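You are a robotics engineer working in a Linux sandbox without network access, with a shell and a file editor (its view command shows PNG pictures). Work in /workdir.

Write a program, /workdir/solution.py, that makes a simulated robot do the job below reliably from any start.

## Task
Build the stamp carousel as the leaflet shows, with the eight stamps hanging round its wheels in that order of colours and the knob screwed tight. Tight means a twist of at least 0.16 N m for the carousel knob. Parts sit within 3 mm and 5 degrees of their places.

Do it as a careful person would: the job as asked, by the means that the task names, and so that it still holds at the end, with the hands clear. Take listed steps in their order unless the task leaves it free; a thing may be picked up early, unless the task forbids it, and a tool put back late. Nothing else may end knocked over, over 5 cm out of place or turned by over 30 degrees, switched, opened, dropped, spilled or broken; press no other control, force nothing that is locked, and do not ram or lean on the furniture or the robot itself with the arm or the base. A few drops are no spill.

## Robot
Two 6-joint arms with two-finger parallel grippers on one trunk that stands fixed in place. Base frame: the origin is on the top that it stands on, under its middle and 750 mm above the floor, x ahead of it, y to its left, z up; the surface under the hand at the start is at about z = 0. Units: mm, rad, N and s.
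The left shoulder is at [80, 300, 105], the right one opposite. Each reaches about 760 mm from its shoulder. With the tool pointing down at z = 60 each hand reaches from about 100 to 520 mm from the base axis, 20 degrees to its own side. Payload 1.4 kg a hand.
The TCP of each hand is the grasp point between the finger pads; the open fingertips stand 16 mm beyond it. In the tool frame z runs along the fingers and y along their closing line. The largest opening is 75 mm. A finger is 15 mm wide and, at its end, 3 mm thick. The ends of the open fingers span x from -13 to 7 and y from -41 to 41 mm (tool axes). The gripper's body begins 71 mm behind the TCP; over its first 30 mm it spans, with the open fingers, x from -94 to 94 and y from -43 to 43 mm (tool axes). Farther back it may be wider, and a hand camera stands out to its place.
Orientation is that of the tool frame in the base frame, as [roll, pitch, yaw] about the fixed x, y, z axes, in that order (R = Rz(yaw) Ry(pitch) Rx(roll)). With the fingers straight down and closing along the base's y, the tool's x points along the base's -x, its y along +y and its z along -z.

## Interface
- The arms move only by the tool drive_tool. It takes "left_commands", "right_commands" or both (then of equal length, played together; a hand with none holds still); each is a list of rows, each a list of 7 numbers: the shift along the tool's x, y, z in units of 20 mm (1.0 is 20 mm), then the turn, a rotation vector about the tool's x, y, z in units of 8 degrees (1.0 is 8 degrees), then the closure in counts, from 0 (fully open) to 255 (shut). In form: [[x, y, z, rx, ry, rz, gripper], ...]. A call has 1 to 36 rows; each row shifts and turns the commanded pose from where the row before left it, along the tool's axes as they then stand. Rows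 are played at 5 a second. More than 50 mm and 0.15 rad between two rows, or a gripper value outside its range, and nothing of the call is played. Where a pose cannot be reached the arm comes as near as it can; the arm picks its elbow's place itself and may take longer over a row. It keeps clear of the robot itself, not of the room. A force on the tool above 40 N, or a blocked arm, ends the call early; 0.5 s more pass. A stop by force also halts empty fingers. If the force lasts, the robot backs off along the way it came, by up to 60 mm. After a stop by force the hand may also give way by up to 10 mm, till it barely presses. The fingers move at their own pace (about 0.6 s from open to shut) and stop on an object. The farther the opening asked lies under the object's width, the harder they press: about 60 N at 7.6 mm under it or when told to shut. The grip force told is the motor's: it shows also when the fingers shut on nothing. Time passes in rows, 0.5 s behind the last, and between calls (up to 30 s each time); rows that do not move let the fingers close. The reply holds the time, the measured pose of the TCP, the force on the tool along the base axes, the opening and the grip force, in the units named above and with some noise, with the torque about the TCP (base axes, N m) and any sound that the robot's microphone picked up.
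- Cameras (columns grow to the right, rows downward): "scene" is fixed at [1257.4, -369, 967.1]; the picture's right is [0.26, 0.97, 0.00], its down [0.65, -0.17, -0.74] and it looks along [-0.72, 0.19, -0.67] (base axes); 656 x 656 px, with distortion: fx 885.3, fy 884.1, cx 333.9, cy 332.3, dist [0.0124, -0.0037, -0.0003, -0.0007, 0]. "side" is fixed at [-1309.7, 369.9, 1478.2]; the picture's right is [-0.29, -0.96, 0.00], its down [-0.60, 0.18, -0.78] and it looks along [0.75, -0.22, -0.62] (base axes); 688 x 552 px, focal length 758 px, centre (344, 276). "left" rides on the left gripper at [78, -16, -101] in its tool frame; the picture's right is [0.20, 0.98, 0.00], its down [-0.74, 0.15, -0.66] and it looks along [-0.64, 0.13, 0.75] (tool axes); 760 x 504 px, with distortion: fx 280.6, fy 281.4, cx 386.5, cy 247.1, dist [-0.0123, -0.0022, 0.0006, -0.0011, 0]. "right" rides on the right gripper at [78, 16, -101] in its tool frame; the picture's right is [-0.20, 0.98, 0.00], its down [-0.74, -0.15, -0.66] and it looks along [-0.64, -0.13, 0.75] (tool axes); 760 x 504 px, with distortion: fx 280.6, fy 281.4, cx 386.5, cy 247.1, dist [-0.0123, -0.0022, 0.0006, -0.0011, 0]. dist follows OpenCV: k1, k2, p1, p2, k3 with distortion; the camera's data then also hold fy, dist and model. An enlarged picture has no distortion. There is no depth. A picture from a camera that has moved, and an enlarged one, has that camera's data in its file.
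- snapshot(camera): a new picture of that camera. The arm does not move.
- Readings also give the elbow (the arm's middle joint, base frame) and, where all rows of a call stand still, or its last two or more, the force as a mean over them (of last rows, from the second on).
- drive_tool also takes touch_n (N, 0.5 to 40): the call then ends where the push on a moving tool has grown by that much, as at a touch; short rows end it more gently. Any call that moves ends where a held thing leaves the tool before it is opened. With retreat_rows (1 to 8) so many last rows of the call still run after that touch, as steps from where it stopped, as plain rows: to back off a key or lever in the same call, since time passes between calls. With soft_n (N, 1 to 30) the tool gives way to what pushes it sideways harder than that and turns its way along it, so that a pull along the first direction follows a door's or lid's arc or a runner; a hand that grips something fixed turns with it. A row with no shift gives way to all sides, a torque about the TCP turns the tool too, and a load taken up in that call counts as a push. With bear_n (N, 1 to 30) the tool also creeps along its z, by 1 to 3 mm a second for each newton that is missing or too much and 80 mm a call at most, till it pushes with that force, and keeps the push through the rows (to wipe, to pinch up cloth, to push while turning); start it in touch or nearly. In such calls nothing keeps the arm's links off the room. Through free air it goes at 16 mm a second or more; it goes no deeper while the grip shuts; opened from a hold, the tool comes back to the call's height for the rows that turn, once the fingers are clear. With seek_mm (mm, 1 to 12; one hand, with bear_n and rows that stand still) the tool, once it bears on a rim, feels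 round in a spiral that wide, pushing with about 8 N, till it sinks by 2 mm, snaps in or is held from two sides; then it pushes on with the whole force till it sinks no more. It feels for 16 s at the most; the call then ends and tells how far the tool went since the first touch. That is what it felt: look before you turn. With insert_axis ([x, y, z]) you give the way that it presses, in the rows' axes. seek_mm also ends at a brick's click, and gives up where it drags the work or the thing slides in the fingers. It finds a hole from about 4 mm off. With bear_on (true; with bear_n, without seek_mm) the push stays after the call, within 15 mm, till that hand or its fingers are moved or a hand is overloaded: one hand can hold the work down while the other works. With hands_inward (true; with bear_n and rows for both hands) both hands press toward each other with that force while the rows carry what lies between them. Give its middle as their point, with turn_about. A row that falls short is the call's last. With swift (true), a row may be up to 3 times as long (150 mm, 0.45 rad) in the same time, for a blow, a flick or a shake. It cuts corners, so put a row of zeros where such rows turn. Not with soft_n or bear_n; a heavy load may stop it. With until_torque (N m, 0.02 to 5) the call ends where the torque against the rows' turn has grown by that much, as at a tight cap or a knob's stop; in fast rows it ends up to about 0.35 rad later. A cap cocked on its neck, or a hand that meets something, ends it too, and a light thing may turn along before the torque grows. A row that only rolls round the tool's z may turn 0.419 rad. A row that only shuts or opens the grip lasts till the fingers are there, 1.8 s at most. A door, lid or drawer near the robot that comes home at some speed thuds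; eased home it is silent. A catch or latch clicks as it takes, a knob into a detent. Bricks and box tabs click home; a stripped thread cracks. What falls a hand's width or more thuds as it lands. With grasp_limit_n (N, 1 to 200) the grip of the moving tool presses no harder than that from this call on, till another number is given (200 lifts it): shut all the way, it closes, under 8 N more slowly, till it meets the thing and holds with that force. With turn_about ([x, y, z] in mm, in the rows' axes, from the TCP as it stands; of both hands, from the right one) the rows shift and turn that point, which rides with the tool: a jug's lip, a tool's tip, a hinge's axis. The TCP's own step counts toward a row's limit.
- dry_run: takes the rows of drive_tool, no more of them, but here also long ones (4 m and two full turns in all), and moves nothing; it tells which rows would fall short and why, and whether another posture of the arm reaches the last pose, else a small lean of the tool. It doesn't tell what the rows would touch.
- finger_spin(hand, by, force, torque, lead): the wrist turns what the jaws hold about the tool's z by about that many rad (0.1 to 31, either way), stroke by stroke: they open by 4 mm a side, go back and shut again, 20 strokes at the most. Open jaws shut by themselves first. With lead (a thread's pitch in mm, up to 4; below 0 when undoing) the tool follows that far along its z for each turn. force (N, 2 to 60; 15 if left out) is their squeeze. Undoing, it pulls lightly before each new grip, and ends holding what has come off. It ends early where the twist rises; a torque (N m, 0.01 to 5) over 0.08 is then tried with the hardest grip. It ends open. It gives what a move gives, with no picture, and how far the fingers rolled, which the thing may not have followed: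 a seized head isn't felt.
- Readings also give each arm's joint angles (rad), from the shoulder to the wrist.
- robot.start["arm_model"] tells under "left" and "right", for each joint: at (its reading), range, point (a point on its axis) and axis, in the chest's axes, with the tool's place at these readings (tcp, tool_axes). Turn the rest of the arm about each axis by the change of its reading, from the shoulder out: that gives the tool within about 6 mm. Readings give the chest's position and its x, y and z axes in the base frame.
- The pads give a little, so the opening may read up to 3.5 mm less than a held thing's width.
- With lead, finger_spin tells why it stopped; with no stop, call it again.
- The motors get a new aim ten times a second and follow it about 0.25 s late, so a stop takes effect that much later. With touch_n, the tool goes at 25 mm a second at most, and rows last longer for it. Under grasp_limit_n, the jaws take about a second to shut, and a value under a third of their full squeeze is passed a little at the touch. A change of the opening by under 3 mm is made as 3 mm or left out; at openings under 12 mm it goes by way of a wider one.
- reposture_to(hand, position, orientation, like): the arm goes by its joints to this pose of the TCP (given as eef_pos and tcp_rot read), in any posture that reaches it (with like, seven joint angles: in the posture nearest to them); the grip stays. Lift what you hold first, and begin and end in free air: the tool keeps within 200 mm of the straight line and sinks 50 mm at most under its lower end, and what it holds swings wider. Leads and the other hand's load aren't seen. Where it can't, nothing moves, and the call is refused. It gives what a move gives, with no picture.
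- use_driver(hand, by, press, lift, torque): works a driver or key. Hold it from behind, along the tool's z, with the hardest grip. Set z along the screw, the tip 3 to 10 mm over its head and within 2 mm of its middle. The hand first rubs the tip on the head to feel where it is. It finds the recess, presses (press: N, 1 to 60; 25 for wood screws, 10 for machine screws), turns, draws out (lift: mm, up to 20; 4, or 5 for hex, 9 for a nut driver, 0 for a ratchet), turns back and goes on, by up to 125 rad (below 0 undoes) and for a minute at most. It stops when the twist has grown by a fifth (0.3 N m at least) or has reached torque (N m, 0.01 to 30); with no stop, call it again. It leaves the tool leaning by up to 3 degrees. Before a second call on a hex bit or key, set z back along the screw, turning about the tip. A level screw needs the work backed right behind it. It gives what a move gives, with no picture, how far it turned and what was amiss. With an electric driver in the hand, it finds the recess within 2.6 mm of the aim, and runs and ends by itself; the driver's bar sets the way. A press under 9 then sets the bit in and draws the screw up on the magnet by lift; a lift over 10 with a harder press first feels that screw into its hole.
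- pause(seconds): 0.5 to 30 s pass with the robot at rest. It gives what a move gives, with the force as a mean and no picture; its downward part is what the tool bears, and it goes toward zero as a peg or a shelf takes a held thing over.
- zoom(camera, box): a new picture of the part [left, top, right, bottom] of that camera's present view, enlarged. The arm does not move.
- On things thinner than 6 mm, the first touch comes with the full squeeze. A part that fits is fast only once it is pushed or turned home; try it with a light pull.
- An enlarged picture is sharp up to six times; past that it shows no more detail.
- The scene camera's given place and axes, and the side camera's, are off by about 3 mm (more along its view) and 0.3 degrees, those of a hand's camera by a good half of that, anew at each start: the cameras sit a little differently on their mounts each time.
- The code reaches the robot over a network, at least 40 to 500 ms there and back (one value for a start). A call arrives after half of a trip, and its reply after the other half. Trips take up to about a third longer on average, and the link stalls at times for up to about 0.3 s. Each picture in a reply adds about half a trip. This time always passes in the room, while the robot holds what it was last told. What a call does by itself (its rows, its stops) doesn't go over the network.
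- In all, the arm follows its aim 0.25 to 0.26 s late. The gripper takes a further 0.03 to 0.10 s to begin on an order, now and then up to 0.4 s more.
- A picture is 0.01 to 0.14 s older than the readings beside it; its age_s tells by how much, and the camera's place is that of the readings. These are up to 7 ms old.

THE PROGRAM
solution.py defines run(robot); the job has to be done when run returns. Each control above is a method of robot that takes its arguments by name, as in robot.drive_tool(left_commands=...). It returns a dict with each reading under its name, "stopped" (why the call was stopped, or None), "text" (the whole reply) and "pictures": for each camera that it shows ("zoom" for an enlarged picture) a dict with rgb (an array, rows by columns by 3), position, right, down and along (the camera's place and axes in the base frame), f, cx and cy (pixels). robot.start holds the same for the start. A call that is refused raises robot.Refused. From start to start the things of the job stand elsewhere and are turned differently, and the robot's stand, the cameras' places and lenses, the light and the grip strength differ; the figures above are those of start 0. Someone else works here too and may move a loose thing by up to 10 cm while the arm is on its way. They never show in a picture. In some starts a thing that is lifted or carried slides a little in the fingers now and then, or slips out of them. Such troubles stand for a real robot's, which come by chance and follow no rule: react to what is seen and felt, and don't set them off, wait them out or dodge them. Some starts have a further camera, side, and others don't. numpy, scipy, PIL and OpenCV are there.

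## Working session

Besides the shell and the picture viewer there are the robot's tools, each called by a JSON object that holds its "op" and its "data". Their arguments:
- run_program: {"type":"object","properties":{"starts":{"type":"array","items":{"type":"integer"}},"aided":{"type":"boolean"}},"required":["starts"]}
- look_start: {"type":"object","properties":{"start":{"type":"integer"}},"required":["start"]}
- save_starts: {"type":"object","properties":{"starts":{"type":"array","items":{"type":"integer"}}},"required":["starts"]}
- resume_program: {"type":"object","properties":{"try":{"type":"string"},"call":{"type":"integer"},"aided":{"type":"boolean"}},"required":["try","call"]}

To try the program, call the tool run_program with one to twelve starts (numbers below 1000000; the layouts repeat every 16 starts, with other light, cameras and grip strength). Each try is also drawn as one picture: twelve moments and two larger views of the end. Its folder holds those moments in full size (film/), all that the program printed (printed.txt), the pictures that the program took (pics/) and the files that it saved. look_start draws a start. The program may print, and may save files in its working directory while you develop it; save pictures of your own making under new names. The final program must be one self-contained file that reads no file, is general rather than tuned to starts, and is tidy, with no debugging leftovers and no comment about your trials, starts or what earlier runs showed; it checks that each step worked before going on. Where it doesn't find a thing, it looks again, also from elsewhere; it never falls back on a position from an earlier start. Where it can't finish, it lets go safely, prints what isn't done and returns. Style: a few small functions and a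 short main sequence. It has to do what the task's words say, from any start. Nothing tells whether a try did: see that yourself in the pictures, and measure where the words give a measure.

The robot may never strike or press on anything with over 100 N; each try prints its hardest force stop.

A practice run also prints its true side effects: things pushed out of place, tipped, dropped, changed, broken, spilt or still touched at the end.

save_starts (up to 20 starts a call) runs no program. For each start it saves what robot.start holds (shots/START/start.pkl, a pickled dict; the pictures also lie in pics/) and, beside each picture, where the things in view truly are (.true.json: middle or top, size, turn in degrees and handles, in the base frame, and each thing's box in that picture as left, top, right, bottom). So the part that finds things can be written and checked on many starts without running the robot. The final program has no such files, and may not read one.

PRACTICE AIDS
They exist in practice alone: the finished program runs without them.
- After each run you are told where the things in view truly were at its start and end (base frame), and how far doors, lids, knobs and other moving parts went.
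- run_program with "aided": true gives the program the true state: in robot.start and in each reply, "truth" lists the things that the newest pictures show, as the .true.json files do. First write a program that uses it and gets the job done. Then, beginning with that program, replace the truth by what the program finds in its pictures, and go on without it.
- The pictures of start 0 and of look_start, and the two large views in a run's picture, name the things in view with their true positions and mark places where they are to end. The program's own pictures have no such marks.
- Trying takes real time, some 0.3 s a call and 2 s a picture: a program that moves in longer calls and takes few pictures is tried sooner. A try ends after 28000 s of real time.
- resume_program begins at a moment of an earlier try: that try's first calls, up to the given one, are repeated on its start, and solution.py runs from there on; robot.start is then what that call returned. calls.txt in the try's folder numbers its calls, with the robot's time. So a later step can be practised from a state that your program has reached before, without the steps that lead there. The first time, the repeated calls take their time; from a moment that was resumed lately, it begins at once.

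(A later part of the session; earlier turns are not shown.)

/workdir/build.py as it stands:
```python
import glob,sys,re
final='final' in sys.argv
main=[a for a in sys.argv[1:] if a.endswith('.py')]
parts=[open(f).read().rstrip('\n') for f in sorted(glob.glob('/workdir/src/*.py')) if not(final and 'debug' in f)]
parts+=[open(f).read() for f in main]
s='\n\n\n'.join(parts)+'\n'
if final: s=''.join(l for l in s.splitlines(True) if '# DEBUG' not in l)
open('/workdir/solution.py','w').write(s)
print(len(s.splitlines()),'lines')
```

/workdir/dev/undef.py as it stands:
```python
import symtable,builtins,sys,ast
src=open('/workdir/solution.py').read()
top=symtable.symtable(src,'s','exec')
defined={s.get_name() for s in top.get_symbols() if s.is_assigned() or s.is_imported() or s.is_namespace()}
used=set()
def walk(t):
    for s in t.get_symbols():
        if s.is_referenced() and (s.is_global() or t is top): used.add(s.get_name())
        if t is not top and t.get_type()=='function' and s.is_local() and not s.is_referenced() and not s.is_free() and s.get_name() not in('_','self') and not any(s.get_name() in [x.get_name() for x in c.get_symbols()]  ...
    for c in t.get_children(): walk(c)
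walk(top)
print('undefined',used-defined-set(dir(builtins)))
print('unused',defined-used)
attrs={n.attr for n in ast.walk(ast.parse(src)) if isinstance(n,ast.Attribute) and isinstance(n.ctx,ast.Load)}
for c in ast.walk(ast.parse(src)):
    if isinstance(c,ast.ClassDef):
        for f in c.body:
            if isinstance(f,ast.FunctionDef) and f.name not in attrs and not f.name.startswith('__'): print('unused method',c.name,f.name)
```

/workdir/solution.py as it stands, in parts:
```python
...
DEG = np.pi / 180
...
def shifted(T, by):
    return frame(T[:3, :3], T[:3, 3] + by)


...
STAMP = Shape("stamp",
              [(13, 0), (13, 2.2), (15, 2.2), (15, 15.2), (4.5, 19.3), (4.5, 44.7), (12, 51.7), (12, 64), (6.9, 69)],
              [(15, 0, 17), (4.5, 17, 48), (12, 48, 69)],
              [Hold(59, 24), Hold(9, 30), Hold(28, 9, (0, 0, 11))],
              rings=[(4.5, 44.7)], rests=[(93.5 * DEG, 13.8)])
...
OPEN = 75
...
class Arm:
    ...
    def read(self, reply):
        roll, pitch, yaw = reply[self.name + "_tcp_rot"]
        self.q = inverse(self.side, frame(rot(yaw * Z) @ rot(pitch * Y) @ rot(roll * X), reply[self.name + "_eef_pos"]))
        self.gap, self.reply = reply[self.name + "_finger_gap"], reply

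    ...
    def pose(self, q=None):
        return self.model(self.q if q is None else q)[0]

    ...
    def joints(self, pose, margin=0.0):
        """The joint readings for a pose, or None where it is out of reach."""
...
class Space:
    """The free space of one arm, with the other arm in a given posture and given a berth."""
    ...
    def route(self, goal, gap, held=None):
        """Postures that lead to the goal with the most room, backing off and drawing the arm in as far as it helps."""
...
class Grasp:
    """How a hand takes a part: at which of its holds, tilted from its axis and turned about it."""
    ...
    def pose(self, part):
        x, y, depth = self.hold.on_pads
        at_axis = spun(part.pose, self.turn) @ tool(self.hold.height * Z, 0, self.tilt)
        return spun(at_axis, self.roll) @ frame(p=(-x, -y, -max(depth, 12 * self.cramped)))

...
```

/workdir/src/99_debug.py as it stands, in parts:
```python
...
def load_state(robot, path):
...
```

```bash
cd /workdir && cat src/50_arm.py src/70_see.py
```

```text
# ---------------------------------------------------------------- moving an arm

OPEN = 75
HOME = np.array([-35, -25, 95, 82, 0, 0]) * DEG
AWAY = np.array([45, -38, 102, 82, 0, 0]) * DEG
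FRICTION = np.array([0.2, 0.55, 0.35, 0.3, 0.3, 0.3]) * DEG     # at least so far a moving joint trails its command
SETTLING = 1.6      # s; so long the hand may drift after a large move, though the readings stand still


def mirrored(q, side):
    return q * [side, 1, 1, 1, side, side]


class Arm:
    """One arm. Its poses are true ones: the readings corrected by joint offsets and a shift."""

    def __init__(self, robot, name):
        self.robot, self.name, self.side = robot, name, SIDES[name]
        self.offsets, self.shift = np.zeros(6), np.zeros(3)
        self.unrest = 0                             # how long the next picture has to wait
        self.read(robot.drive_tool(**{name + "_commands": [[0] * 7]}))
        self.size = np.array(robot.start["pictures"][name]["rgb"].shape[1::-1], float)
        self.lens = self.zoom([0, 0, *self.size])
        self.told_mount = self.mount = inv(forward(self.side, self.q)[0]) @ camera_pose(self.lens)
        self.aim, self.lead, self.goal, self.opening = self.q, np.zeros(6), self.pose(), OPEN
        self.perch = mirrored(HOME, self.side)      # where it waits and watches
        self.away = mirrored(AWAY, self.side)       # where it is least in the other arm's way
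        self.adrift = False                         # since a stop, the commanded pose is not exactly known
        self.held = self.grasp = None               # the part in the fingers, with its pose in the tool frame

    def read(self, reply):
        roll, pitch, yaw = reply[self.name + "_tcp_rot"]
        self.q = inverse(self.side, frame(rot(yaw * Z) @ rot(pitch * Y) @ rot(roll * X), reply[self.name + "_eef_pos"]))
        self.gap, self.reply = reply[self.name + "_finger_gap"], reply

    def model(self, q):
        """The true tool pose and joint places. The joints make the shift, except where the arm is nearly stretched."""
        told = forward(self.side, q)[0]
        turns = 100 * (inverse(self.side, shifted(told, self.shift / 100)) - inverse(self.side, told))
        share = 1 / (1 + norm(turns * [1, 3, 3, 3, 0, 0]) ** 4)
        T, joints = forward(self.side, q + self.offsets + share * turns)
        return shifted(T, (1 - share) * self.shift), joints + (1 - share) * self.shift

    def pose(self, q=None):
        return self.model(self.q if q is None else q)[0]

    def allows(self, q, margin):
        """Whether the joints are within their limits, and the wrist is not over the arm's base."""
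        return ((q > LOW + margin).all() and (q < HIGH - margin).all()
                and (forward(self.side, q)[1][3] - shoulder_axis(self.side)) @ level(q[0]) > 50 + 300 * margin)

    def joints(self, pose, margin=0.0):
        """The joint readings for a pose, or None where it is out of reach."""
        target = shifted(pose, -self.shift)
        for _ in range(4):
            q = inverse(self.side, target) - self.offsets
            if not self.allows(q, margin - 0.1) or norm((reached := self.pose(q)) - pose) < 0.1:
                break
            target = target @ inv(reached) @ pose
        return q if self.allows(q, margin) else None

    def joints_near(self, pose):
        """The joint readings for the pose, with the tool tilted outward a little if the wrist is at its end."""
        axis = np.cross(level(self.aim[0]), Z)
        for tilt in np.arange(0, 0.1, 0.01):
            if (q := self.joints(twist(np.r_[0, 0, 0, tilt * axis], pose[:3, 3]) @ pose, 0.01)) is not None:
                return q
        raise Trouble("a straight move is out of reach")

    def balls(self, q, gap):
        """The hand's balls, fingers first, then the links'."""
        T, joints = self.model(q)
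        return np.vstack([placed(T, hand_balls(self.side, gap)), link_balls(joints)])

    def told_room(self, pose):
        """How far the open hand is from the arms' bases by the raw readings, which the robot's own check goes by."""
        told = forward(self.side, self.joints(pose))[0]
        return gaps_to(placed(told, hand_balls(self.side, OPEN)), STANDS[3:]).min()

    def load(self):
        """The held part in the base frame, as a list."""
        return [self.held.moved(self.pose())] if self.held else []

    def rows(self, path):
        """The commands that lead through the postures, from the first one on."""
        poses = [forward(self.side, q)[0] for q in path]
        steps = [inv(a) @ b for a, b in zip(poses, poses[1:])]
        closure = 255 * (1 - self.opening / OPEN)
        return [np.r_[step[:3, 3] / 20, rotvec(step[:3, :3]) / (8 * DEG), closure].tolist() for step in steps]

    def can_pass(self, stops):
        """Whether the robot's own check lets the arm go through these postures."""
        legs = [np.linspace(a, b, 36 // len(stops), endpoint=False) for a, b in zip([self.aim, *stops], stops)]
        rows = self.rows([*np.vstack(legs), stops[-1]])
        return "fall short" not in self.robot.dry_run(**{self.name + "_commands": rows})["text"]

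    def play(self, path, **options):
        """Sends the joints along the path, each command leading by the joint's friction; a stop is trouble."""
        commands = [self.aim + self.lead]
        for before, q in zip([self.aim, *path], path):
            self.lead = np.clip(self.lead + 3 * (q - before), -FRICTION, FRICTION)
            commands.append(q + self.lead)
        rows = self.rows(commands)
        self.unrest = max(self.unrest, min(8 * np.ptp(commands, axis=0).max(), SETTLING))
        for i in range(0, len(rows), 36):
            self.read(self.robot.drive_tool(**{self.name + "_commands": rows[i:i + 36]}, **options))
            self.aim = path[min(i + 36, len(path)) - 1]
            if self.held and self.gap < 5:
                self.held, self.reply["stopped"] = None, "the part slipped out of its fingers"
            stopped = self.reply["stopped"] or abs(self.aim - self.q).max() > 0.15
            if stopped or "out of reach" in self.reply["text"]:
                debug("stopped", self.name, (self.aim - self.q) / DEG, [l for l in self.reply["text"].splitlines() if not l.startswith(("left_", "right_", "chest"))])  # DEBUG
                self.aim, self.lead, self.adrift = self.q, np.zeros(6), True
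                if stopped or i + 36 < len(rows):
                    self.goal = self.pose()
                    raise Trouble(f"the {self.name} arm was stopped: {self.reply['stopped'] or 'it fell short'}")

    def swing(self, *stops):
        """Moves by the joints through the given postures."""
        path = []
        for a, b in zip([self.aim, *stops], stops):
            poses = [self.pose(q) for q in np.linspace(a, b, 9)]
            steps = [inv(s) @ t for s, t in zip(poses, poses[1:])]
            rows = 8 * max(max(norm(s[:3, 3]) / 28, norm(rotvec(s[:3, :3])) / 0.1) for s in steps)
            path += list(np.linspace(a, b, int(rows) + 2)[1:])
        self.goal = self.pose(stops[-1])
        self.play([*path[:-1], np.mean(path[-2:], axis=0), path[-1]])
        if self.adrift:
            told = forward(self.side, stops[-1])[0]
            with suppress(self.robot.Refused):
                self.read(self.robot.reposture_to(hand=self.name, like=list(self.reply[self.name + "_joint angles"]),
                                                  position=told[:3, 3].tolist(), orientation=euler(told)))
                self.aim, self.lead, self.adrift = stops[-1], np.zeros(6), False

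    def miss(self):
        """The way from where the hand, or what it holds, is to where it should be."""
        point = self.held.middle() if self.held else np.zeros(3)
        return apply(self.goal, point) - apply(self.pose(), point)

    def glide(self, goal, gain=0, step=10, **options):
        """Moves straight to the goal, making up for that share of the way by which the arm missed the last one."""
        start = self.pose(self.aim)
        end = shifted(goal, (start[:3, 3] - self.goal[:3, 3] + np.multiply(gain, self.miss())).clip(-14, 14))
        n = int(max(norm(end[:3, 3] - start[:3, 3]) / step, norm(rotvec((inv(start) @ end)[:3, :3])) / 0.1)) + 1
        path = [self.joints_near(between(start, end, t)) for t in np.arange(1, n + 1) / n]
        self.goal = goal
        self.play(path, **options)

    def creep(self, goal, step=4, tolerance=0.8, gain=0.8):
        """Goes to the goal in short steps, each corrected by the readings."""
        start = self.goal
        n = max(1, round(norm(goal[:3, 3] - start[:3, 3]) / step))
        for i in range(1, n + 6):
            self.glide(between(start, goal, min(1, i / n)), gain)
            if i >= n and norm(np.multiply(gain, self.miss())) < tolerance * np.max(gain):
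                break
        debug("  crept", n, i, self.miss())  # DEBUG

    def touch_up(self, goal):
        """Creeps to the goal, unless the hand is as good as there."""
        if norm((goal - self.pose())[:3, 3]) > 1.6:
            self.creep(goal, tolerance=1)

    @contextmanager
    def way_out(self, *poses, opening=None):
        """Should there be trouble in a tight place, the hand leaves it through these poses."""
        try:
            yield
        except Trouble:
            self.grip(opening or self.opening)
            for pose in poses:
                self.glide(pose, step=6)
            raise

    def grip(self, opening, force=None):
        self.opening = opening
        self.play([self.aim] * 3, **({"grasp_limit_n": force} if force else {}))

    def zoom(self, box):
        time.sleep(self.unrest)
        self.unrest = 0
        return self.robot.zoom(camera=self.name, box=[float(v) for v in box])["pictures"]["zoom"]

    def view(self, picture, depth=np.inf):
        """The view of a picture just taken."""
        balls = [arm.balls(arm.q, arm.gap) for arm in (self, self.other)]
        return View(picture, self.pose() @ self.mount, *balls, depth)

    def look(self, points, depth=np.inf):
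        """A view enlarged to hold the points; the other arm is masked as far as that depth behind their middle."""
        local = apply(inv(self.pose() @ self.mount), points)
        u = self.lens["f"] * local[:, :2] / np.maximum(local[:, 2:], 10) + [self.lens["cx"], self.lens["cy"]]
        u = u.clip(0, self.size * [1, 0.7])
        span = self.size * np.clip((np.ptp(u, axis=0) / self.size).max(), 1 / 5, 1)
        low = ((u.min(0) + u.max(0) - span) / 2).clip(0, self.size - span)
        return self.view(self.zoom([*low, *(low + span)]), local[:, 2].mean() + depth)

    def panorama(self):
        """The half of the picture that the hand leaves free, enlarged twice."""
        width, height = self.size / 2
        first, second = (self.zoom([x, 0, x + width, height]) for x in (0, width))
        scale, size = first["f"] / second["f"], first["rgb"].shape[1::-1]
        shift = [first["cx"] - size[0] - scale * second["cx"], first["cy"] - scale * second["cy"]]
        warp = np.c_[scale * np.eye(2), shift]
        matched = cv2.warpAffine(second["rgb"], warp, size, flags=cv2.INTER_CUBIC, borderMode=cv2.BORDER_REPLICATE)
        return self.view({**first, "rgb": np.hstack([first["rgb"], matched])})
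# ---------------------------------------------------------------- looking about

SURVEY = np.array([[-71, -31, 107, 80, 16, 95], [2, -35, 103, 82, 0, 76], [5, -31, 106, 81, -12, -49],
                   [30, -10, 100, 83, -12, -50], [52, -14, 121, 76, 62, -74], [22, -41, 127, 74, 53, -109]]) * DEG


def travel(cell, arm, goal, without=()):
    if goal is None:
        raise Trouble("a place is out of reach")
    arm.swing(*Space(cell, arm, without).route(goal, max(arm.gap, arm.opening), arm.held))


def glance(arm):
    """(score, sighting) of the foot, wherever it shows in the arm's whole picture."""
    view = arm.view(arm.zoom([0, 0, *arm.size]))
    foot = find_foot(view)
    draw(view, [foot], "glance")  # DEBUG
    return (foot.score, sighting(arm, view, foot)) if foot else (0, None)


def first_sight(cell):
    """A sighting of the foot from wherever it first shows."""
    for turn in (0, -25, 25):
        found = []
        for arm in cell.arms:
            goal = mirrored(HOME + [turn * DEG, 0, 0, 0, 0, 0], arm.side)
            arm.swing(np.r_[arm.aim[0], goal[1:]], goal)
            found.append(glance(arm))
        score, seen = max(found, key=lambda f: f[0])
        debug("first sight", [f[0] for f in found])  # DEBUG
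        if score > 0.7:
            return seen
    raise Trouble("the foot is not to be seen")


def look_round_foot(cell, first):
    """Calibrates both arms on sightings of the foot from several sides, and returns these."""
    sightings = [first]
    cell.built = [Part(FOOT, frame(p=calibrate(cell.arms, sightings)), FOOT.name)]
    cell.note_places()
    for arm in sorted(cell.arms, key=lambda a: a is not first[0]):
        for aside, back in ((0, 200), (-35, 150), (35, 150), (0, 100)):
            foot = cell.built[0]
            q = vantage(arm, foot.at(0), bearing(foot.at(0) - shoulder_axis(arm.side)) + aside * DEG, back)
            if q is None or Space(cell, arm).room(q, OPEN) < 20:
                continue
            travel(cell, arm, q)
            known = any(seen[0] is arm for seen in sightings)
            view = arm.look(foot.box(20)) if known else arm.view(arm.zoom([0, 0, *arm.size]))
            seen = fit_foot(view, foot) if known else find_foot(view)
            draw(view, [seen], "bearings")  # DEBUG
            if seen and seen.score > 0.65:
                sightings.append(sighting(arm, view, seen))
                foot.pose = frame(p=calibrate(cell.arms, sightings))
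        arm.perch = perch_for(arm, cell.built[0])
        travel(cell, arm, arm.perch)
    return sightings


def panoramas(cell):
    """(arm, view, posture) from each survey posture; these are turned a little differently each time."""
    taken, turn = [], next(cell.survey_turns)
    for arm in cell.arms:
        for q in SURVEY + [turn, 0, 0, 0, 0, 0]:
            if Space(cell, arm).room(mirrored(q, arm.side), OPEN, arm.held) > 15:
                travel(cell, arm, mirrored(q, arm.side))
                taken.append((arm, arm.panorama(), arm.q))
        travel(cell, arm, arm.perch)
    return taken


def recalibrate(cell, taken, sightings):
    """Adds the panoramas' sightings of the bare foot to the calibration, and moves their cameras to match."""
    foot = cell.built[0]
    for arm, view, q in taken:
        if view.sees(foot.at(np.array([[0], [100]]))).all() and (seen := fit_foot(view, foot)).score > 0.7:
            sightings.append((arm, q, sighting(arm, view, seen)[2]))
    foot.pose = frame(p=calibrate(cell.arms, sightings))
    for arm, view, q in taken:
        view.pose, view.fields = arm.pose(q) @ arm.mount, {}


def stayed(cell, first):
    """Whether the foot shows as it did at first sight, from the same posture."""
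    arm, q, _ = first
    travel(cell, arm, q)
    score, seen = glance(arm)
    travel(cell, arm, arm.perch)
    debug("stayed", score, seen and rod_ends(seen) - rod_ends(first))  # DEBUG
    return score > 0.5 and norm((rod_ends(seen) - rod_ends(first)).mean(0)[:2]) < 7


def get_bearings(cell):
    """Finds the foot and calibrates the arms on it, anew if it was moved meanwhile. Returns panoramas of the table."""
    for again in range(3):
        first = first_sight(cell)
        sightings = look_round_foot(cell, first)
        taken = panoramas(cell)
        if again == 2 or stayed(cell, first):
            recalibrate(cell, taken, sightings)
            return taken
        calibrate(cell.arms, [first])


def survey(cell, taken):
    """Finds the loose parts in the panoramas, and takes more of these while any part is missing or doubtful."""
    placed_already = cell.built + [arm.held for arm in cell.arms if arm.held]
    names = [name for name in COLOURS if name not in [p.name for p in placed_already]]
    counts = {shape: count - sum(p.shape is shape for p in placed_already)
              for shape, count in ((LARGE_WHEEL, 1), (SMALL_WHEEL, 1), (STAMP, 8), (TUBE, 2), (KNOB, 1))}
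    for again in range(3):
        if again:
            taken = taken[-2 * len(SURVEY):] + panoramas(cell)
        views = [copy(view) for _, view, _ in taken]
        for view in views:
            view.cover(np.vstack([p.cylinders() for p in cell.built]))
        cell.loose = []
        for shape, count in counts.items():
            cell.loose += find_parts(views, shape, count, cell.built + cell.loose)
        if sum(part.score > 0.75 for part in cell.loose) == sum(counts.values()):
            break
    if stamps := [p for p in cell.loose if p.shape is STAMP]:
        name_stamps(stamps, names)
    cell.note_places()
    for p in cell.loose: debug("found", p.name or p.shape.height, p.middle(), p.pose[:3, 2], p.score)  # DEBUG
    for view in views: draw(view, cell.loose, "survey")  # DEBUG


def spot(cell, arm, part, reach):
    """Looks at a part that is to be taken, and updates its pose and its neighbours', unless by now it is hidden."""
    view = arm.look(part.box(15 + 4 * reach), 5)
    near = [p for p in cell.built + cell.loose if p is not part and norm(p.middle() - part.middle()) < 170]
    debug("   outline points", len(view.outline(part, near, 4)[0]))  # DEBUG
    if reach < 5 and len(view.outline(part, near, 4)[0]) < 25:
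        return
    on_table = part in cell.loose
    neighbours = [p for p in near if on_table and p in cell.loose]

    def fitted(guess):
        fitting = Fit([guess, *near])
        together = fitting.free([guess, *neighbours], part.middle(), spread([reach] * 3 + [0.002 * reach] * 2 + [0]))
        fitting.search(together, view)
        for p in together.parts:
            doubt = rest_doubt(p, 0.6 * reach) if on_table else play_in(arm.other, reach)
            fitting.search(fitting.free([p], p.middle(), doubt), view)
        fitting.align([view])
        return fitting.share([guess]), fitting

    either_way = reach > 5 and on_table and (part.shape is KNOB or part.shape is STAMP and part.lying())
    shares = [fitted(guess) for guess in ([part, part.flipped()] if either_way else [part])]
    share, fitting = max(shares, key=lambda pair: pair[0])
    seen = fitting.placed(fitting.parts[0])
    draw(view, [fitting.placed(p) for p in fitting.parts], "spot")  # DEBUG
    debug("spot", arm.name, np.array([s[0] for s in shares]), seen.middle() - part.middle(), "in hand", apply(inv(arm.pose()), seen.middle()), np.array([fitting.share([p]) for p in near]))  # DEBUG
    if share < 0.45:
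        raise Trouble("a part is not where it was")
    part.pose = seen.pose
    for p in neighbours:
        p.pose = fitting.placed(p).pose


def play_in(arm, reach):
    """How far a part may have slid in the fingers."""
    return spread(np.array([1, 0.5, 1, 0.01, 0.04, 0.015]) * reach, arm.pose()[:3, :3])


def look_at_load(arm, reach=2.0):
    """Finds how the held part sits in the fingers."""
    view = arm.look(arm.load()[0].box(15))
    seen = fit(view, arm.load()[0], play_in(arm, reach), centre=arm.pose()[:3, 3])
    draw(view, [seen], "load")  # DEBUG
    debug("load", arm.name, seen.score, apply(inv(arm.pose()), seen.middle()) - arm.held.middle(), rotvec((seen.pose @ inv(arm.load()[0].pose))[:3, :3]) @ arm.pose()[:3, :3] / DEG)  # DEBUG
    if seen.score > 0.45:
        arm.held = seen.moved(inv(arm.pose()))
    return seen.score


def wheel_groups(cell):
    """Each wheel on the carousel with the stamps that hang on it."""
    return [[wheel] + [p for p in cell.built if p.shape is STAMP and abs(p.at(46)[2] - wheel.at(DISC)[2]) < 25]
            for wheel in cell.built if wheel.shape.slots]


def move_all(parts, motion):
    for part in parts:
        part.pose = motion @ part.pose


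def measure(cell, arm, focus, reach=1.5, checked=()):
    """Finds the carousel and the held part as the arm sees them, with the other arm's camera as a second eye.

    One eye alone counts only for a close fit near by. Returns each of the parts to be checked as it is seen by itself.
    """
    foot, load = cell.built[0], arm.load()
    points = np.vstack([*(p.box(10) for p in cell.built[1:] + load), foot.at(ROD_TOP + 10), foot.box(5)[::2]])
    own, second = arm.look(points), arm.other.look(points)
    fitting = Fit(cell.built + load)
    fitting.search(fitting.free(cell.built + load, focus, spread([4, 4, 4, 0.012, 0.012, 0.012]), second), second)
    whole = fitting.free(cell.built, focus, spread(np.array([1, 1, 1, 0.003, 0.003, 0]) * reach), second, kind=Relative)
    fitting.search(whole, own, second)
    for group in wheel_groups(cell):
        spin = spread([0, 0, 0, 0, 0, 0.02 * reach], foot.pose[:3, :3])
        fitting.search(fitting.free(group, foot.at(0), spin), own, second)
    if load:
        fitting.search(fitting.free(load, arm.pose()[:3, 3], play_in(arm, min(0.4 * reach + 0.6, 2.5))), own, second)
    fitting.align([own, second])
    sure = [part for part in cell.built if part not in checked]
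    shares = [max(fitting.share(cell.built, view), fitting.share(sure, view)) for view in (own, second)]
    if shares[1] < 0.5:
        fitting.align([own])
    for view in (own, second): draw(view, [fitting.placed(p, view) for p in fitting.parts], "measure")  # DEBUG
    debug("measure", arm.name, np.array([fitting.share(ps, v) for ps in (cell.built, load) for v in (own, second)]), *(np.r_[f.x[:3], f.x[3:] / DEG].round(1) if norm(f.doubt[:3]) > 1e-4 else f.x[5:] / DEG for f in fitting.freedoms))  # DEBUG
    debug("   truth", near_foot(arm.robot.last))  # DEBUG
    if min(shares) < 0.5 and (shares[0] < 0.7 or norm(whole.x[:3]) > 12):
        if reach < 7:
            debug("AGAIN", shares)  # DEBUG
            return measure(cell, arm, focus, 7, checked)
        raise Trouble("the carousel is not where it was")
    if load and fitting.share(load) < 0.4:
        raise Trouble("the part in the fingers is not to be made out")
    if load:
        arm.held = fitting.placed(load[0]).moved(inv(arm.pose()))
    poses = [fitting.placed(part).pose for part in cell.built]
    for part in checked:
        fitting.free([part], part.middle(), spread([1.5, 1.5, 2, 0.03, 0.03, 0]))
    if checked:
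        fitting.align([own, second])
    seen = [replace(fitting.placed(part), score=fitting.share([part])) for part in checked]
    for part, pose in zip(cell.built, poses):
        part.pose = pose
    for p, s in zip(checked, seen): debug("   CHECK", p.name, fitting.share([p], own), fitting.share([p], second), s.middle() - p.middle(), rotvec((s.pose @ inv(p.pose))[:3, :3]) / DEG)  # DEBUG
    return seen


def misplaced(cell, arm, parts, slack=2.5):
    """Those of the carousel's parts that are not seen within the slack of their places."""
    seen = measure(cell, arm, cell.built[-1].middle(), 2.5, parts)
    ways = [found.middle() - part.middle() for part, found in zip(parts, seen)]
    common = np.median(ways, axis=0) if len(parts) > 2 else 0
    return [part for part, found, way in zip(parts, seen, ways) if found.score < 0.45 or norm(way - common) > slack]


def straighten(cell):
    """Stands the model of the carousel upright on the table again, where the last look had it."""
    foot = cell.built[0]
    move_all(cell.built, frame(rot(bearing(foot.pose[:, 0]) * Z), foot.at(90) * [1, 1, 0]) @ inv(foot.pose))


def match(views, parts):
    """How well the outlines of these parts lie on the views' edges."""
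    edges = [[np.vstack(e) for e in zip(*(view.outline(part, parts, 5) for part in parts))] for view in views]
    return sum(view.scores(*e, UNSHIFTED, 3)[0] for view, e in zip(views, edges) if len(e[0]))


def find_carousel(cell, doubtful):
    """Finds the carousel again from the perches, though it may have been pushed aside and its wheels turned."""
    foot = cell.built[0]
    straighten(cell)
    views = [arm.look(foot.box(130)) for arm in cell.arms]
    ways = np.array(list(product(range(-120, 121, 4), range(-120, 121, 4), [0])))
    fits = 0
    for view in views:
        points, tangents = (np.vstack(e) for e in zip(*(view.outline(part, cell.built, 5) for part in cell.built)))
        fits += maximum_filter(view.scores(points, tangents, ways[:, None], 3).reshape(61, 61), 2) if len(points) else 0
    move_all(cell.built, frame(p=ways[np.argmax(fits)]))
    for group in wheel_groups(cell):
        angles = np.arange(-180, 180, 4) * DEG / (1 if 1 < len(group) <= group[0].shape.slots else group[0].shape.slots)
        turns = [twist(np.r_[0, 0, 0, angle * Z], foot.at(0)) for angle in angles]
        move_all(group, max(turns, key=lambda turn: match(views, [part.moved(turn) for part in group])))
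    debug("carousel", ways[np.argmax(fits)], np.max(fits))  # DEBUG
    freest = min(cell.arms, key=lambda arm: (bool(arm.held), norm(foot.at(0) - shoulder_axis(arm.side))))
    measure(cell, freest, foot.at(90), 4, doubtful)
    straighten(cell)
    cell.note_places()
    for arm in cell.arms:
        arm.perch = perch_for(arm, foot)
        travel(cell, arm, arm.perch)
```

```bash
cd /workdir
cat src/99_debug.py; cat src/20_body.py; cat dev/r_go.py; cat dev/mkgo.py; nproc; free -g
```

```text
import pickle, time, os
np.set_printoptions(precision=2, suppress=True, linewidth=170)
_LOG = []


def debug(*a, quiet=False):
    with open("debug.txt", "a") as f:
        print(*[round(float(x), 2) if isinstance(x, (float, np.floating)) else x for x in a], file=f)


def draw(view, parts, name=None, in_front=(), im=None, col=(255, 0, 255)):
    if im is None:
        im = view.rgb[..., ::-1].copy()
        im[~view.mask] = im[~view.mask] * 0.8 + [40, 0, 0]
    for part in parts:
        for u in view.px(view.outline(part, [*parts, *in_front], 5)[0]) if part else ():
            cv2.circle(im, tuple(int(x * 16) for x in u), 12, col, -1, cv2.LINE_AA, 4)
    if name:
        os.makedirs("dbg", exist_ok=True)
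        _LOG.append(name)
        cv2.imwrite(f"dbg/{len(_LOG):03d}_{name.replace(' ', '_')}.jpg", im)
    return im


def near_foot(reply):
    """The truth of what is on or near the carousel."""
    ts = reply.get("truth") or []
    foot = [t for t in ts if "foot" in t["name"]]
    return " ".join(f"{t['name'].split()[0]}{[int(v) for v in t['centre']]}t{t.get('tilt')}y{t['yaw']:.0f}" for t in ts if foot and norm(np.subtract(t["centre"], foot[0]["centre"])[:2]) < 110 and "board" not in t["name"])


class Counted:
    """The robot, with its calls counted and its newest truth kept."""

    def __init__(self, robot, first=0):
        self.robot, self.start, self.calls, self.last = robot, robot.start, first, robot.start
        self.Refused = robot.Refused

    def __getattr__(self, name):
        def call(**kw):
            self.calls += 1
            reply = getattr(self.robot, name)(**kw)
            if reply.get("pictures"):
                self.last = reply
            if name == "drive_tool":
                for line in reply["text"].splitlines():
                    if "sound" in line or "heard" in line or "microphone" in line:
                        debug("SOUND", self.calls, line)
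            return reply
        return call


def save_state(cell, tag):
    robot = cell.arms[0].robot
    shapes = {id(globals()[n]): n for n in ("FOOT", "TUBE", "STAMP", "KNOB", "LARGE_WHEEL", "SMALL_WHEEL")}
    enc = lambda p: p and (shapes[id(p.shape)], p.pose, p.name, p.colour)
    arms = [{**{k: v for k, v in vars(a).items() if k not in ("robot", "other", "held", "grasp", "reply", "lens")}, "held": enc(a.held),
             "lens": {k: v for k, v in a.lens.items() if k != "rgb"},
             "grasp": a.grasp and (vars(a.grasp.hold), a.grasp.tilt, a.grasp.turn, a.grasp.cramped)} for a in cell.arms]
    pickle.dump((arms, [enc(p) for p in cell.built], [enc(p) for p in cell.loose], cell.visited, [enc(p) for p in cell.taken], {n: (s.wheel.name, s.slot) for n, s in cell.slots.items()}), open(f"state_{tag}.pkl", "wb"))
    debug("=== state", tag, "call", getattr(robot, "calls", None), "time", cell.arms[0].reply["time"], cell.arms[1].reply["time"], "real", round(time.time() - _T0))


def load_state(robot, path):
    arms, built, loose, visited, *more = pickle.load(open(path, "rb"))
    dec = lambda e: e and Part(globals()[e[0]], e[1], e[2] or globals()[e[0]].name, e[3])
    cell = Cell.__new__(Cell)
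    cell.arms, cell.built, cell.loose, cell.visited = [Arm.__new__(Arm) for a in arms], [dec(e) for e in built], [dec(e) for e in loose], visited
    cell.taken, cell.survey_turns = [dec(e) for e in more[0]] if more else [], cycle((0.2, -0.2, 0.1, -0.1, 0))
    cell.tried = []
    cell.slots = {n: InSlot(cell, cell.fitted(w)[0], k) for n, (w, k) in more[1].items()} if more else {}
    for a, d, o in zip(cell.arms, arms, cell.arms[::-1]):
        a.lead, a.adrift, a.unrest = np.zeros(6), False, 0
        vars(a).update(d, robot=robot, other=o, held=dec(d["held"]), grasp=d["grasp"] and Grasp(a, Hold(*list(d["grasp"][0].values())[:5]), *d["grasp"][1:]), reply={"time": 0})
    return cell


_T0 = time.time()
# ---------------------------------------------------------------- the robot's body

SIDES = {"left": 1, "right": -1}
LOW = np.array([-2.58, -1.536, 0.26, -1.536, -1.536, -2.059])
HIGH = np.array([2.58, 2.059, 3.054, 1.536, 1.536, 2.059])
UPPER_ARM, FOREARM, WRIST_LINK = 264, np.array([245, 0, 60]), 74
WRIST_TO_TCP = np.array([44, 0, 166.3])
FLANGE = rot(np.pi / 2 * Y)


def shoulder_axis(side):
    return np.array([60.0, 300 * side, 105])


def forward(side, q):
    """Tool pose and the places of shoulder, elbow, both wrist joints and the wrist motor."""
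    yaw = rot(q[0] * Z)
    pitches = [yaw @ rot(a * Y) for a in np.cumsum(q[1:4]) - [0, np.pi / 2, np.pi / 2]]
    shoulder = shoulder_axis(side) + 20 * yaw[:, 0]
    elbow = shoulder + UPPER_ARM * pitches[0][:, 2]
    wrist = elbow + pitches[1] @ FOREARM
    knuckle = wrist + WRIST_LINK * pitches[2][:, 0]
    R = pitches[2] @ rot(-q[4] * Z) @ rot(q[5] * X) @ FLANGE
    return frame(R, knuckle + R @ WRIST_TO_TCP), [shoulder, elbow, wrist, knuckle, knuckle + 68 * pitches[2][:, 2]]


def inverse(side, T):
    """The joint angles, limits aside, that bring the tool to a pose; the arm is stretched out if it is too short."""
    knuckle = T[:3, 3] - T[:3, :3] @ WRIST_TO_TCP - shoulder_axis(side)
    yaw = bearing(knuckle)
    M = rot(-yaw * Z) @ T[:3, :3] @ FLANGE.T
    pitch = (np.arctan2(-M[2, 0], M[0, 0]) + 2) % (2 * np.pi) - 2
    out = norm(knuckle[:2]) - 20 - WRIST_LINK * np.cos(pitch)
    up = knuckle[2] + WRIST_LINK * np.sin(pitch)
    fore = norm(FOREARM)
    cosine = (out ** 2 + up ** 2 - UPPER_ARM ** 2 - fore ** 2) / (2 * UPPER_ARM * fore)
    cosine = np.clip(cosine, -1, 1)
    bend = np.arccos(cosine)
    shoulder = np.arctan2(out, up) - np.arctan2(fore * np.sin(bend), UPPER_ARM + fore * cosine)
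    elbow = bend + np.arctan2(FOREARM[2], FOREARM[0])
    return np.array([yaw, shoulder, elbow, pitch - shoulder - elbow + np.pi / 2,
                     -np.arcsin(np.clip(M[1, 0], -1, 1)), np.arctan2(-M[1, 2], M[1, 1])])


def finger_balls():
    """One finger as balls [x, y, z, radius] in the tool frame, y counted from its pad."""
    rows = [(14, 3.5, -7), (8, 4, -12), (1, 4.5, -19), (-7, 5.5, -26), (-15, 7, -33),
            (-24, 12, -41), (-36, 17, -60), (-50, 23, -94), (-69, 23, -94)]
    return np.array([[x, t / 2, z, t / 2] for z, t, far in rows
                     for x in np.linspace(7 - t / 2, far + t / 2, int((7 - far - t) / max(5, t)) + 2)])


FINGER = finger_balls()
PALM = np.array([[x, y, -79, 15] for x in (-8, -26, -44, -62, -79) for y in (-28, -10, 10, 28)]
                + [[-44, 0, z, 32] for z in (-110, -140, -170)] + [[-82, 0, -104, 22]])


def hand_balls(side, gap):
    finger = FINGER + [0, gap / 2, 0, 0]
    camera = [[x, -side * (x + 44) / 8, -112, 8] for x in range(-5, 70, 12)] + [[85, -17.5 * side, -109, 18]]
    return np.vstack([finger, finger * [1, -1, 1, 1], PALM, camera])


def link_balls(joints):
    shoulder, elbow, wrist, knuckle, motor = joints
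    t = np.linspace(0, 1, 7)[:, None]
    centres = np.vstack([shoulder + t[4:] * (elbow - shoulder), elbow + t[1:] * (wrist - elbow), knuckle, motor])
    return np.c_[centres, [40, 40, 50, 50, 45, 42, 40, 38, 40, 40, 48]]


def placed(T, balls):
    return np.c_[apply(T, balls[:, :3]), balls[:, 3]]


def cylinder(T, radius, bottom, top):
    """A cylinder along the z of pose T, as [centre, axis, radius, half length]."""
    return [*apply(T, [0, 0, (bottom + top) / 2]), *T[:3, 2], radius, (top - bottom) / 2]


STANDS = np.array([cylinder(frame(), 47, 0, 55), cylinder(frame(), 38, 55, 115),
                   cylinder(frame(p=(-10, 0, 0)), 32, 115, 900)]
                  + [cylinder(frame(p=(60, y, 0)), *size)
                     for y in (300, -300) for size in ((40, 0, 50), (52, 50, 140))])


def gaps_to(balls, cylinders):
    """Distance from each ball to each cylinder, negative where they overlap."""
    offset = balls[:, None, :3] - cylinders[:, :3]
    along = (offset * cylinders[:, 3:6]).sum(2)
    radial = np.sqrt(np.maximum((offset ** 2).sum(2) - along ** 2, 0)) - cylinders[:, 6]
    axial = abs(along) - cylinders[:, 7]
    inside = np.minimum(np.maximum(radial, axial), 0)
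    return np.hypot(np.maximum(radial, 0), np.maximum(axial, 0)) + inside - balls[:, 3:]


def gap_between(balls, others):
    return (cdist(balls[:, :3], others[:, :3]) - balls[:, 3:] - others[:, 3]).min()
class Done(Exception):
    pass


_fit_part = fit_part


def fit_part(cell, places, put):
    _fit_part(cell, places, put)
    if len(cell.built) >= 8:
        raise Done


def run(robot):
    robot = Counted(robot, 611)
    cell = load_state(robot, "/workdir/runs/059_start5009/state_trouble3.pkl")
    recover(cell, True)
    try:
        persist(cell)
    except (Trouble, Done) as e:
        print("END", repr(e))
"""mkgo.py run state call upto [pre]: resume main that goes on (with recovery) till so many parts are built"""
import sys,subprocess
run,state,call,upto=sys.argv[1:5]; pre=sys.argv[5] if len(sys.argv)>5 else 'pass'
open('/workdir/dev/r_go.py','w').write(f'''class Done(Exception):
    pass


_fit_part = fit_part


def fit_part(cell, places, put):
    _fit_part(cell, places, put)
    if len(cell.built) >= {upto}:
        raise Done


def run(robot):
    robot = Counted(robot, {call})
    cell = load_state(robot, "/workdir/runs/{run}/state_{state}.pkl")
    {pre}
    try:
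        persist(cell)
    except (Trouble, Done) as e:
        print("END", repr(e))
''')
subprocess.run(['python3','/workdir/build.py','/workdir/dev/r_go.py'])
2
               total        used        free      shared  buff/cache   available
Mem:               3           0           3           0           0           3
Swap:              0           0           0
```

```bash
cd /workdir && python3 build.py && python3 dev/undef.py | tail -2
```

```text
2241 lines
undefined set()
unused {'load_state', 'run'}
```

{"op": "run_program", "data": {"starts": [11020]}}

```text
start 11020: the program ran to its end; ended at 2201 s after 1531 calls; force stops 0; side effects: none; picture: runs/079_start11020/film.png
truly, at the start (base frame, mm): carousel foot middle [335.0, 8.0, 91.0], turned -80.0 degrees; spacer tube middle [200.0, 269.0, 36.0], turned -151.0 degrees; large stamp wheel middle [397.0, 184.0, 19.0], turned -98.0 degrees; urgent stamp middle [259.0, -163.0, 43.0], turned -90.0 degrees; shipped stamp middle [205.0, 160.0, 43.0], turned -90.0 degrees; checked stamp middle [450.0, -393.0, 14.0], turned -10.0 degrees; draft stamp middle [254.0, 247.0, 43.0], turned -155.0 degrees; void stamp middle [205.0, 225.0, 43.0], turned -90.0 degrees; spacer tube middle [228.0, -292.0, 36.0], turned -90.0 degrees; small stamp wheel middle [403.0, -214.0, 19.0], turned 8.0 degrees; filed stamp middle [270.0, 160.0, 43.0], turned -90.0 degrees; received stamp middle [194.0, -162.0, 43.0], turned -90.0 degrees; export stamp middle [258.0, -228.0, 43.0], turned -90.0 degrees; carousel knob middle [386.0, -380.0, 12.0], turned 32.0 degrees; left stamp board middle [315.0, 225.0, 12.0], turned -90.0 degrees; right stamp board middle [303.0, -228.0, 12.0], turned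 -90.0 degrees
truly, at the end (base frame, mm): carousel foot middle [335.0, 9.0, 91.0], turned -82.0 degrees; spacer tube middle [335.0, 9.0, 123.0], turned -157.0 degrees; large stamp wheel middle [336.0, 9.0, 84.0], turned -109.0 degrees; urgent stamp middle [385.0, 24.0, 65.0], turned -93.0 degrees; shipped stamp middle [336.0, 61.0, 65.0], turned -147.0 degrees; checked stamp middle [285.0, 26.0, 65.0], turned -142.0 degrees; draft stamp middle [304.0, -33.0, 65.0], turned 155.0 degrees; void stamp middle [366.0, -35.0, 65.0], turned -88.0 degrees; spacer tube middle [335.0, 8.0, 46.0], turned -21.0 degrees; small stamp wheel middle [335.0, 9.0, 161.0], turned -13.0 degrees; filed stamp middle [371.0, 20.0, 142.0], turned -133.0 degrees; received stamp middle [307.0, 35.0, 142.0], turned -61.0 degrees; export stamp middle [326.0, -29.0, 142.0], turned -47.0 degrees; carousel knob middle [335.0, 9.0, 185.0], turned 75.0 degrees; right stamp board middle [303.0, -228.0, 12.0], turned -91.0 degrees; left stamp board middle [315.0, 225.0, 12.0], turned -90.0 degrees
Trouble: the part in the fingers is not to be made out
Trouble: the right arm was stopped: the part slipped out of its fingers
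Trouble: a part is not where it was
Trouble: the right arm was stopped: it fell short
The carousel is built and its knob is tight.
```

```bash
cd /workdir; md5sum solution.py /tmp/solution_077.py; ls runs/079_start11020 | head -40; grep -n "=== state\|TROUBLE\|^plan\|REFUSED\|stopped" runs/079_start11020/debug.txt | cut -c1-220 | head -70
```

```text
ba10fa89cb7691226997c29ab56d1e56  solution.py
e45eb60af625a4121a664934771df7cd  /tmp/solution_077.py
calls.txt
dbg
debug.txt
film
film.png
pics
printed.txt
solution.py
state_01.pkl
state_02.pkl
state_03.pkl
state_04.pkl
state_05.pkl
state_06.pkl
state_07.pkl
state_08.pkl
state_09.pkl
state_10.pkl
state_11.pkl
state_12.pkl
state_13.pkl
state_14.pkl
state_trouble0.pkl
state_trouble1.pkl
state_trouble2.pkl
state_trouble3.pkl
60:=== state 01 call 67 time 150.9 145.7 real 183
61:plan tube 15.88 right (45, 18) 30.0 330.0 False
95:=== state 02 call 116 time 150.9 235.9 real 283
96:plan large wheel 15.46 right (17, 24) 40.0 30.0 False
121:TROUBLE the part in the fingers is not to be made out 155
122:=== state trouble0 call 155 time 150.9 286.6 real 358
160:=== state 03 call 206 time 294.9 334.2 real 432
161:plan black 17.94 right (59, 24) 50.0 70.0 False
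197:=== state 04 call 259 time 399.0 431.7 real 609
198:plan yellow 16.22 right (59, 24) 50.0 90.0 False
234:=== state 05 call 310 time 478.9 510.5 real 715
235:plan blue 17.06 left (59, 24) 40.0 340.0 False
268:=== state 06 call 365 time 580.0 510.5 real 812
269:plan red 18.25 left (59, 24) 50.0 280.0 False
305:=== state 07 call 415 time 655.4 623.1 real 910
306:plan green 38.21 right (28, 9) 105.0 367.98 False
354:=== state 08 call 487 time 762.1 727.3 real 1062
355:plan tube 13.73 right (45, 18) 50.0 80.0 False
393:=== state 09 call 551 time 806.8 839.1 real 1151
394:plan small wheel -26.64 right (17, 24) 30.0 10.0 False
407:stopped right [-0.91 -1.25 -3.43  4.38 -0.35 -0.66] ['time: 863.2', "right joints allow a turn about the tool's z of: [2.793, -1.396]", 'stopped in row 5 (right hand): the held thing left the tool; the commanded pose
408:TROUBLE the right arm was stopped: the part slipped out of its fingers 570
409:=== state trouble1 call 570 time 806.8 863.2 real 1178
453:plan small wheel -25.55 right (17, 24) 30.0 300.0 False
462:TROUBLE a part is not where it was 631
463:=== state trouble2 call 631 time 923.1 990.7 real 1318
507:plan small wheel -25.63 right (17, 24) 30.0 0.0 False
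537:=== state 10 call 723 time 1051.2 1160.2 real 1504
538:plan purple 17.01 right (59, 24) 30.0 0.0 False
571:=== state 11 call 775 time 1051.2 1239.5 real 1607
572:plan white 15.98 left (59, 24) 50.0 290.0 False
608:=== state 12 call 831 time 1311.5 1276.3 real 1695
609:plan orange 17.71 right (59, 24) 50.0 70.0 False
642:=== state 13 call 880 time 1311.5 1375.6 real 1779
643:plan knob 22.88 right (16, 28) 30.0 350.0 False
683:=== state 14 call 937 time 1311.5 1440.9 real 1896
1317:stopped right [ 9.53 -0.56  1.3  -1.08  7.85  7.3 ] ['time: 2030.5', "right joints allow a turn about the tool's z of: [2.094, -2.443]"]
1318:TROUBLE the right arm was stopped: it fell short 1424
1319:=== state trouble3 call 1424 time 1311.5 2030.5 real 3049
```

```bash
cd /workdir && cp solution.py /tmp/dbg077.py && cp /tmp/solution_077.py solution.py && for r in 076 077 078 079; do for d in runs/${r}_*; do echo "$d $(stat -c %y $d/solution.py | cut -c12-19) $(stat -c %y $d/printed.txt | cut -c12-19) $(wc -l < $d/calls.txt)"; done; done
grep -h -A1 "left the tool" runs/0[5-7]*/debug.txt | grep TROUBLE | cut -c1-90 | sed 's/ [0-9]*$//' | sort | uniq -c
cat > /tmp/stuck.py <<'EOF'
import os, sys
os.chdir('/tmp')
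exec(open(sys.argv[1]).read())
cell = load_state(None, '/workdir/runs/079_start11020/state_03.pkl')
left, right = cell.arms
black = next(p for p in cell.loose if p.name == 'black')
g = Grasp(right, STAMP.holds[0], 50 * DEG, 70 * DEG)
for up in (5, 15, 25, 35):
  for held in (True, False):
    left.q = left.aim = left.away; left.gap = left.opening = OPEN
    right.q = right.aim = right.joints(shifted(g.pose(black), up * Z)); right.gap = right.opening = 24 if held else 40
    right.held = g.held(black) if held else None
    out = []
    for arm in sorted(cell.arms, key=lambda arm: -abs(arm.aim - arm.perch).max()):
        try:
            Space(cell, arm).route(arm.perch, arm.gap, arm.held); out.append(f'{arm.name} ({abs(arm.aim - arm.perch).max():.2f}) ok')
        except Trouble as t:
            out.append(f'{arm.name} ({abs(arm.aim - arm.perch).max():.2f}) BLOCKED')
    print(up, 'held' if held else 'empty', out)
EOF
timeout 200 python3 /tmp/stuck.py /tmp/dbg077.py
```

```text
runs/076_start10025 10:02:33 10:12:38 441
runs/077_start11008 10:14:27 11:10:33 1276
runs/077_start11009 10:14:37 11:08:44 1365
runs/077_start11010 10:14:27 11:09:47 1263
runs/077_start11011 10:14:27 11:05:22 1272
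runs/077_start11012 10:14:40 11:08:50 1297
runs/077_start11013 10:14:27 11:06:39 1305
runs/077_start11014 10:14:40 11:09:21 1269
runs/077_start11015 10:14:39 11:07:48 1224
runs/078_start11016 11:12:40 12:04:46 1272
runs/078_start11017 11:12:39 12:06:24 1282
runs/078_start11018 11:12:26 12:14:10 1311
runs/078_start11019 11:12:27 12:24:18 1599
runs/078_start11020 11:12:38 11:27:29 189
runs/078_start11021 11:12:26 12:05:34 1274
runs/078_start11022 11:12:27 12:15:29 1320
runs/078_start11023 11:12:40 12:07:45 1286
runs/079_start11020 13:00:29 13:54:56 1531
      1 TROUBLE the left arm was stopped: stopped in row 11 (left hand): the held thing left the t
      2 TROUBLE the left arm was stopped: stopped in row 3 (left hand): the held thing left the to
     11 TROUBLE the left arm was stopped: the part slipped out of its fingers
     10 TROUBLE the right arm was stopped: the part slipped out of its fingers
5 held ['left (1.58) BLOCKED', 'right (1.23) BLOCKED']
5 empty ['left (1.58) BLOCKED', 'right (1.23) ok']
15 held ['left (1.58) BLOCKED', 'right (1.22) BLOCKED']
15 empty ['left (1.58) BLOCKED', 'right (1.22) ok']
25 held ['left (1.58) BLOCKED', 'right (1.21) BLOCKED']
25 empty ['left (1.58) BLOCKED', 'right (1.21) ok']
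35 held ['left (1.58) BLOCKED', 'right (1.20) BLOCKED']
35 empty ['left (1.58) BLOCKED', 'right (1.20) ok']
```

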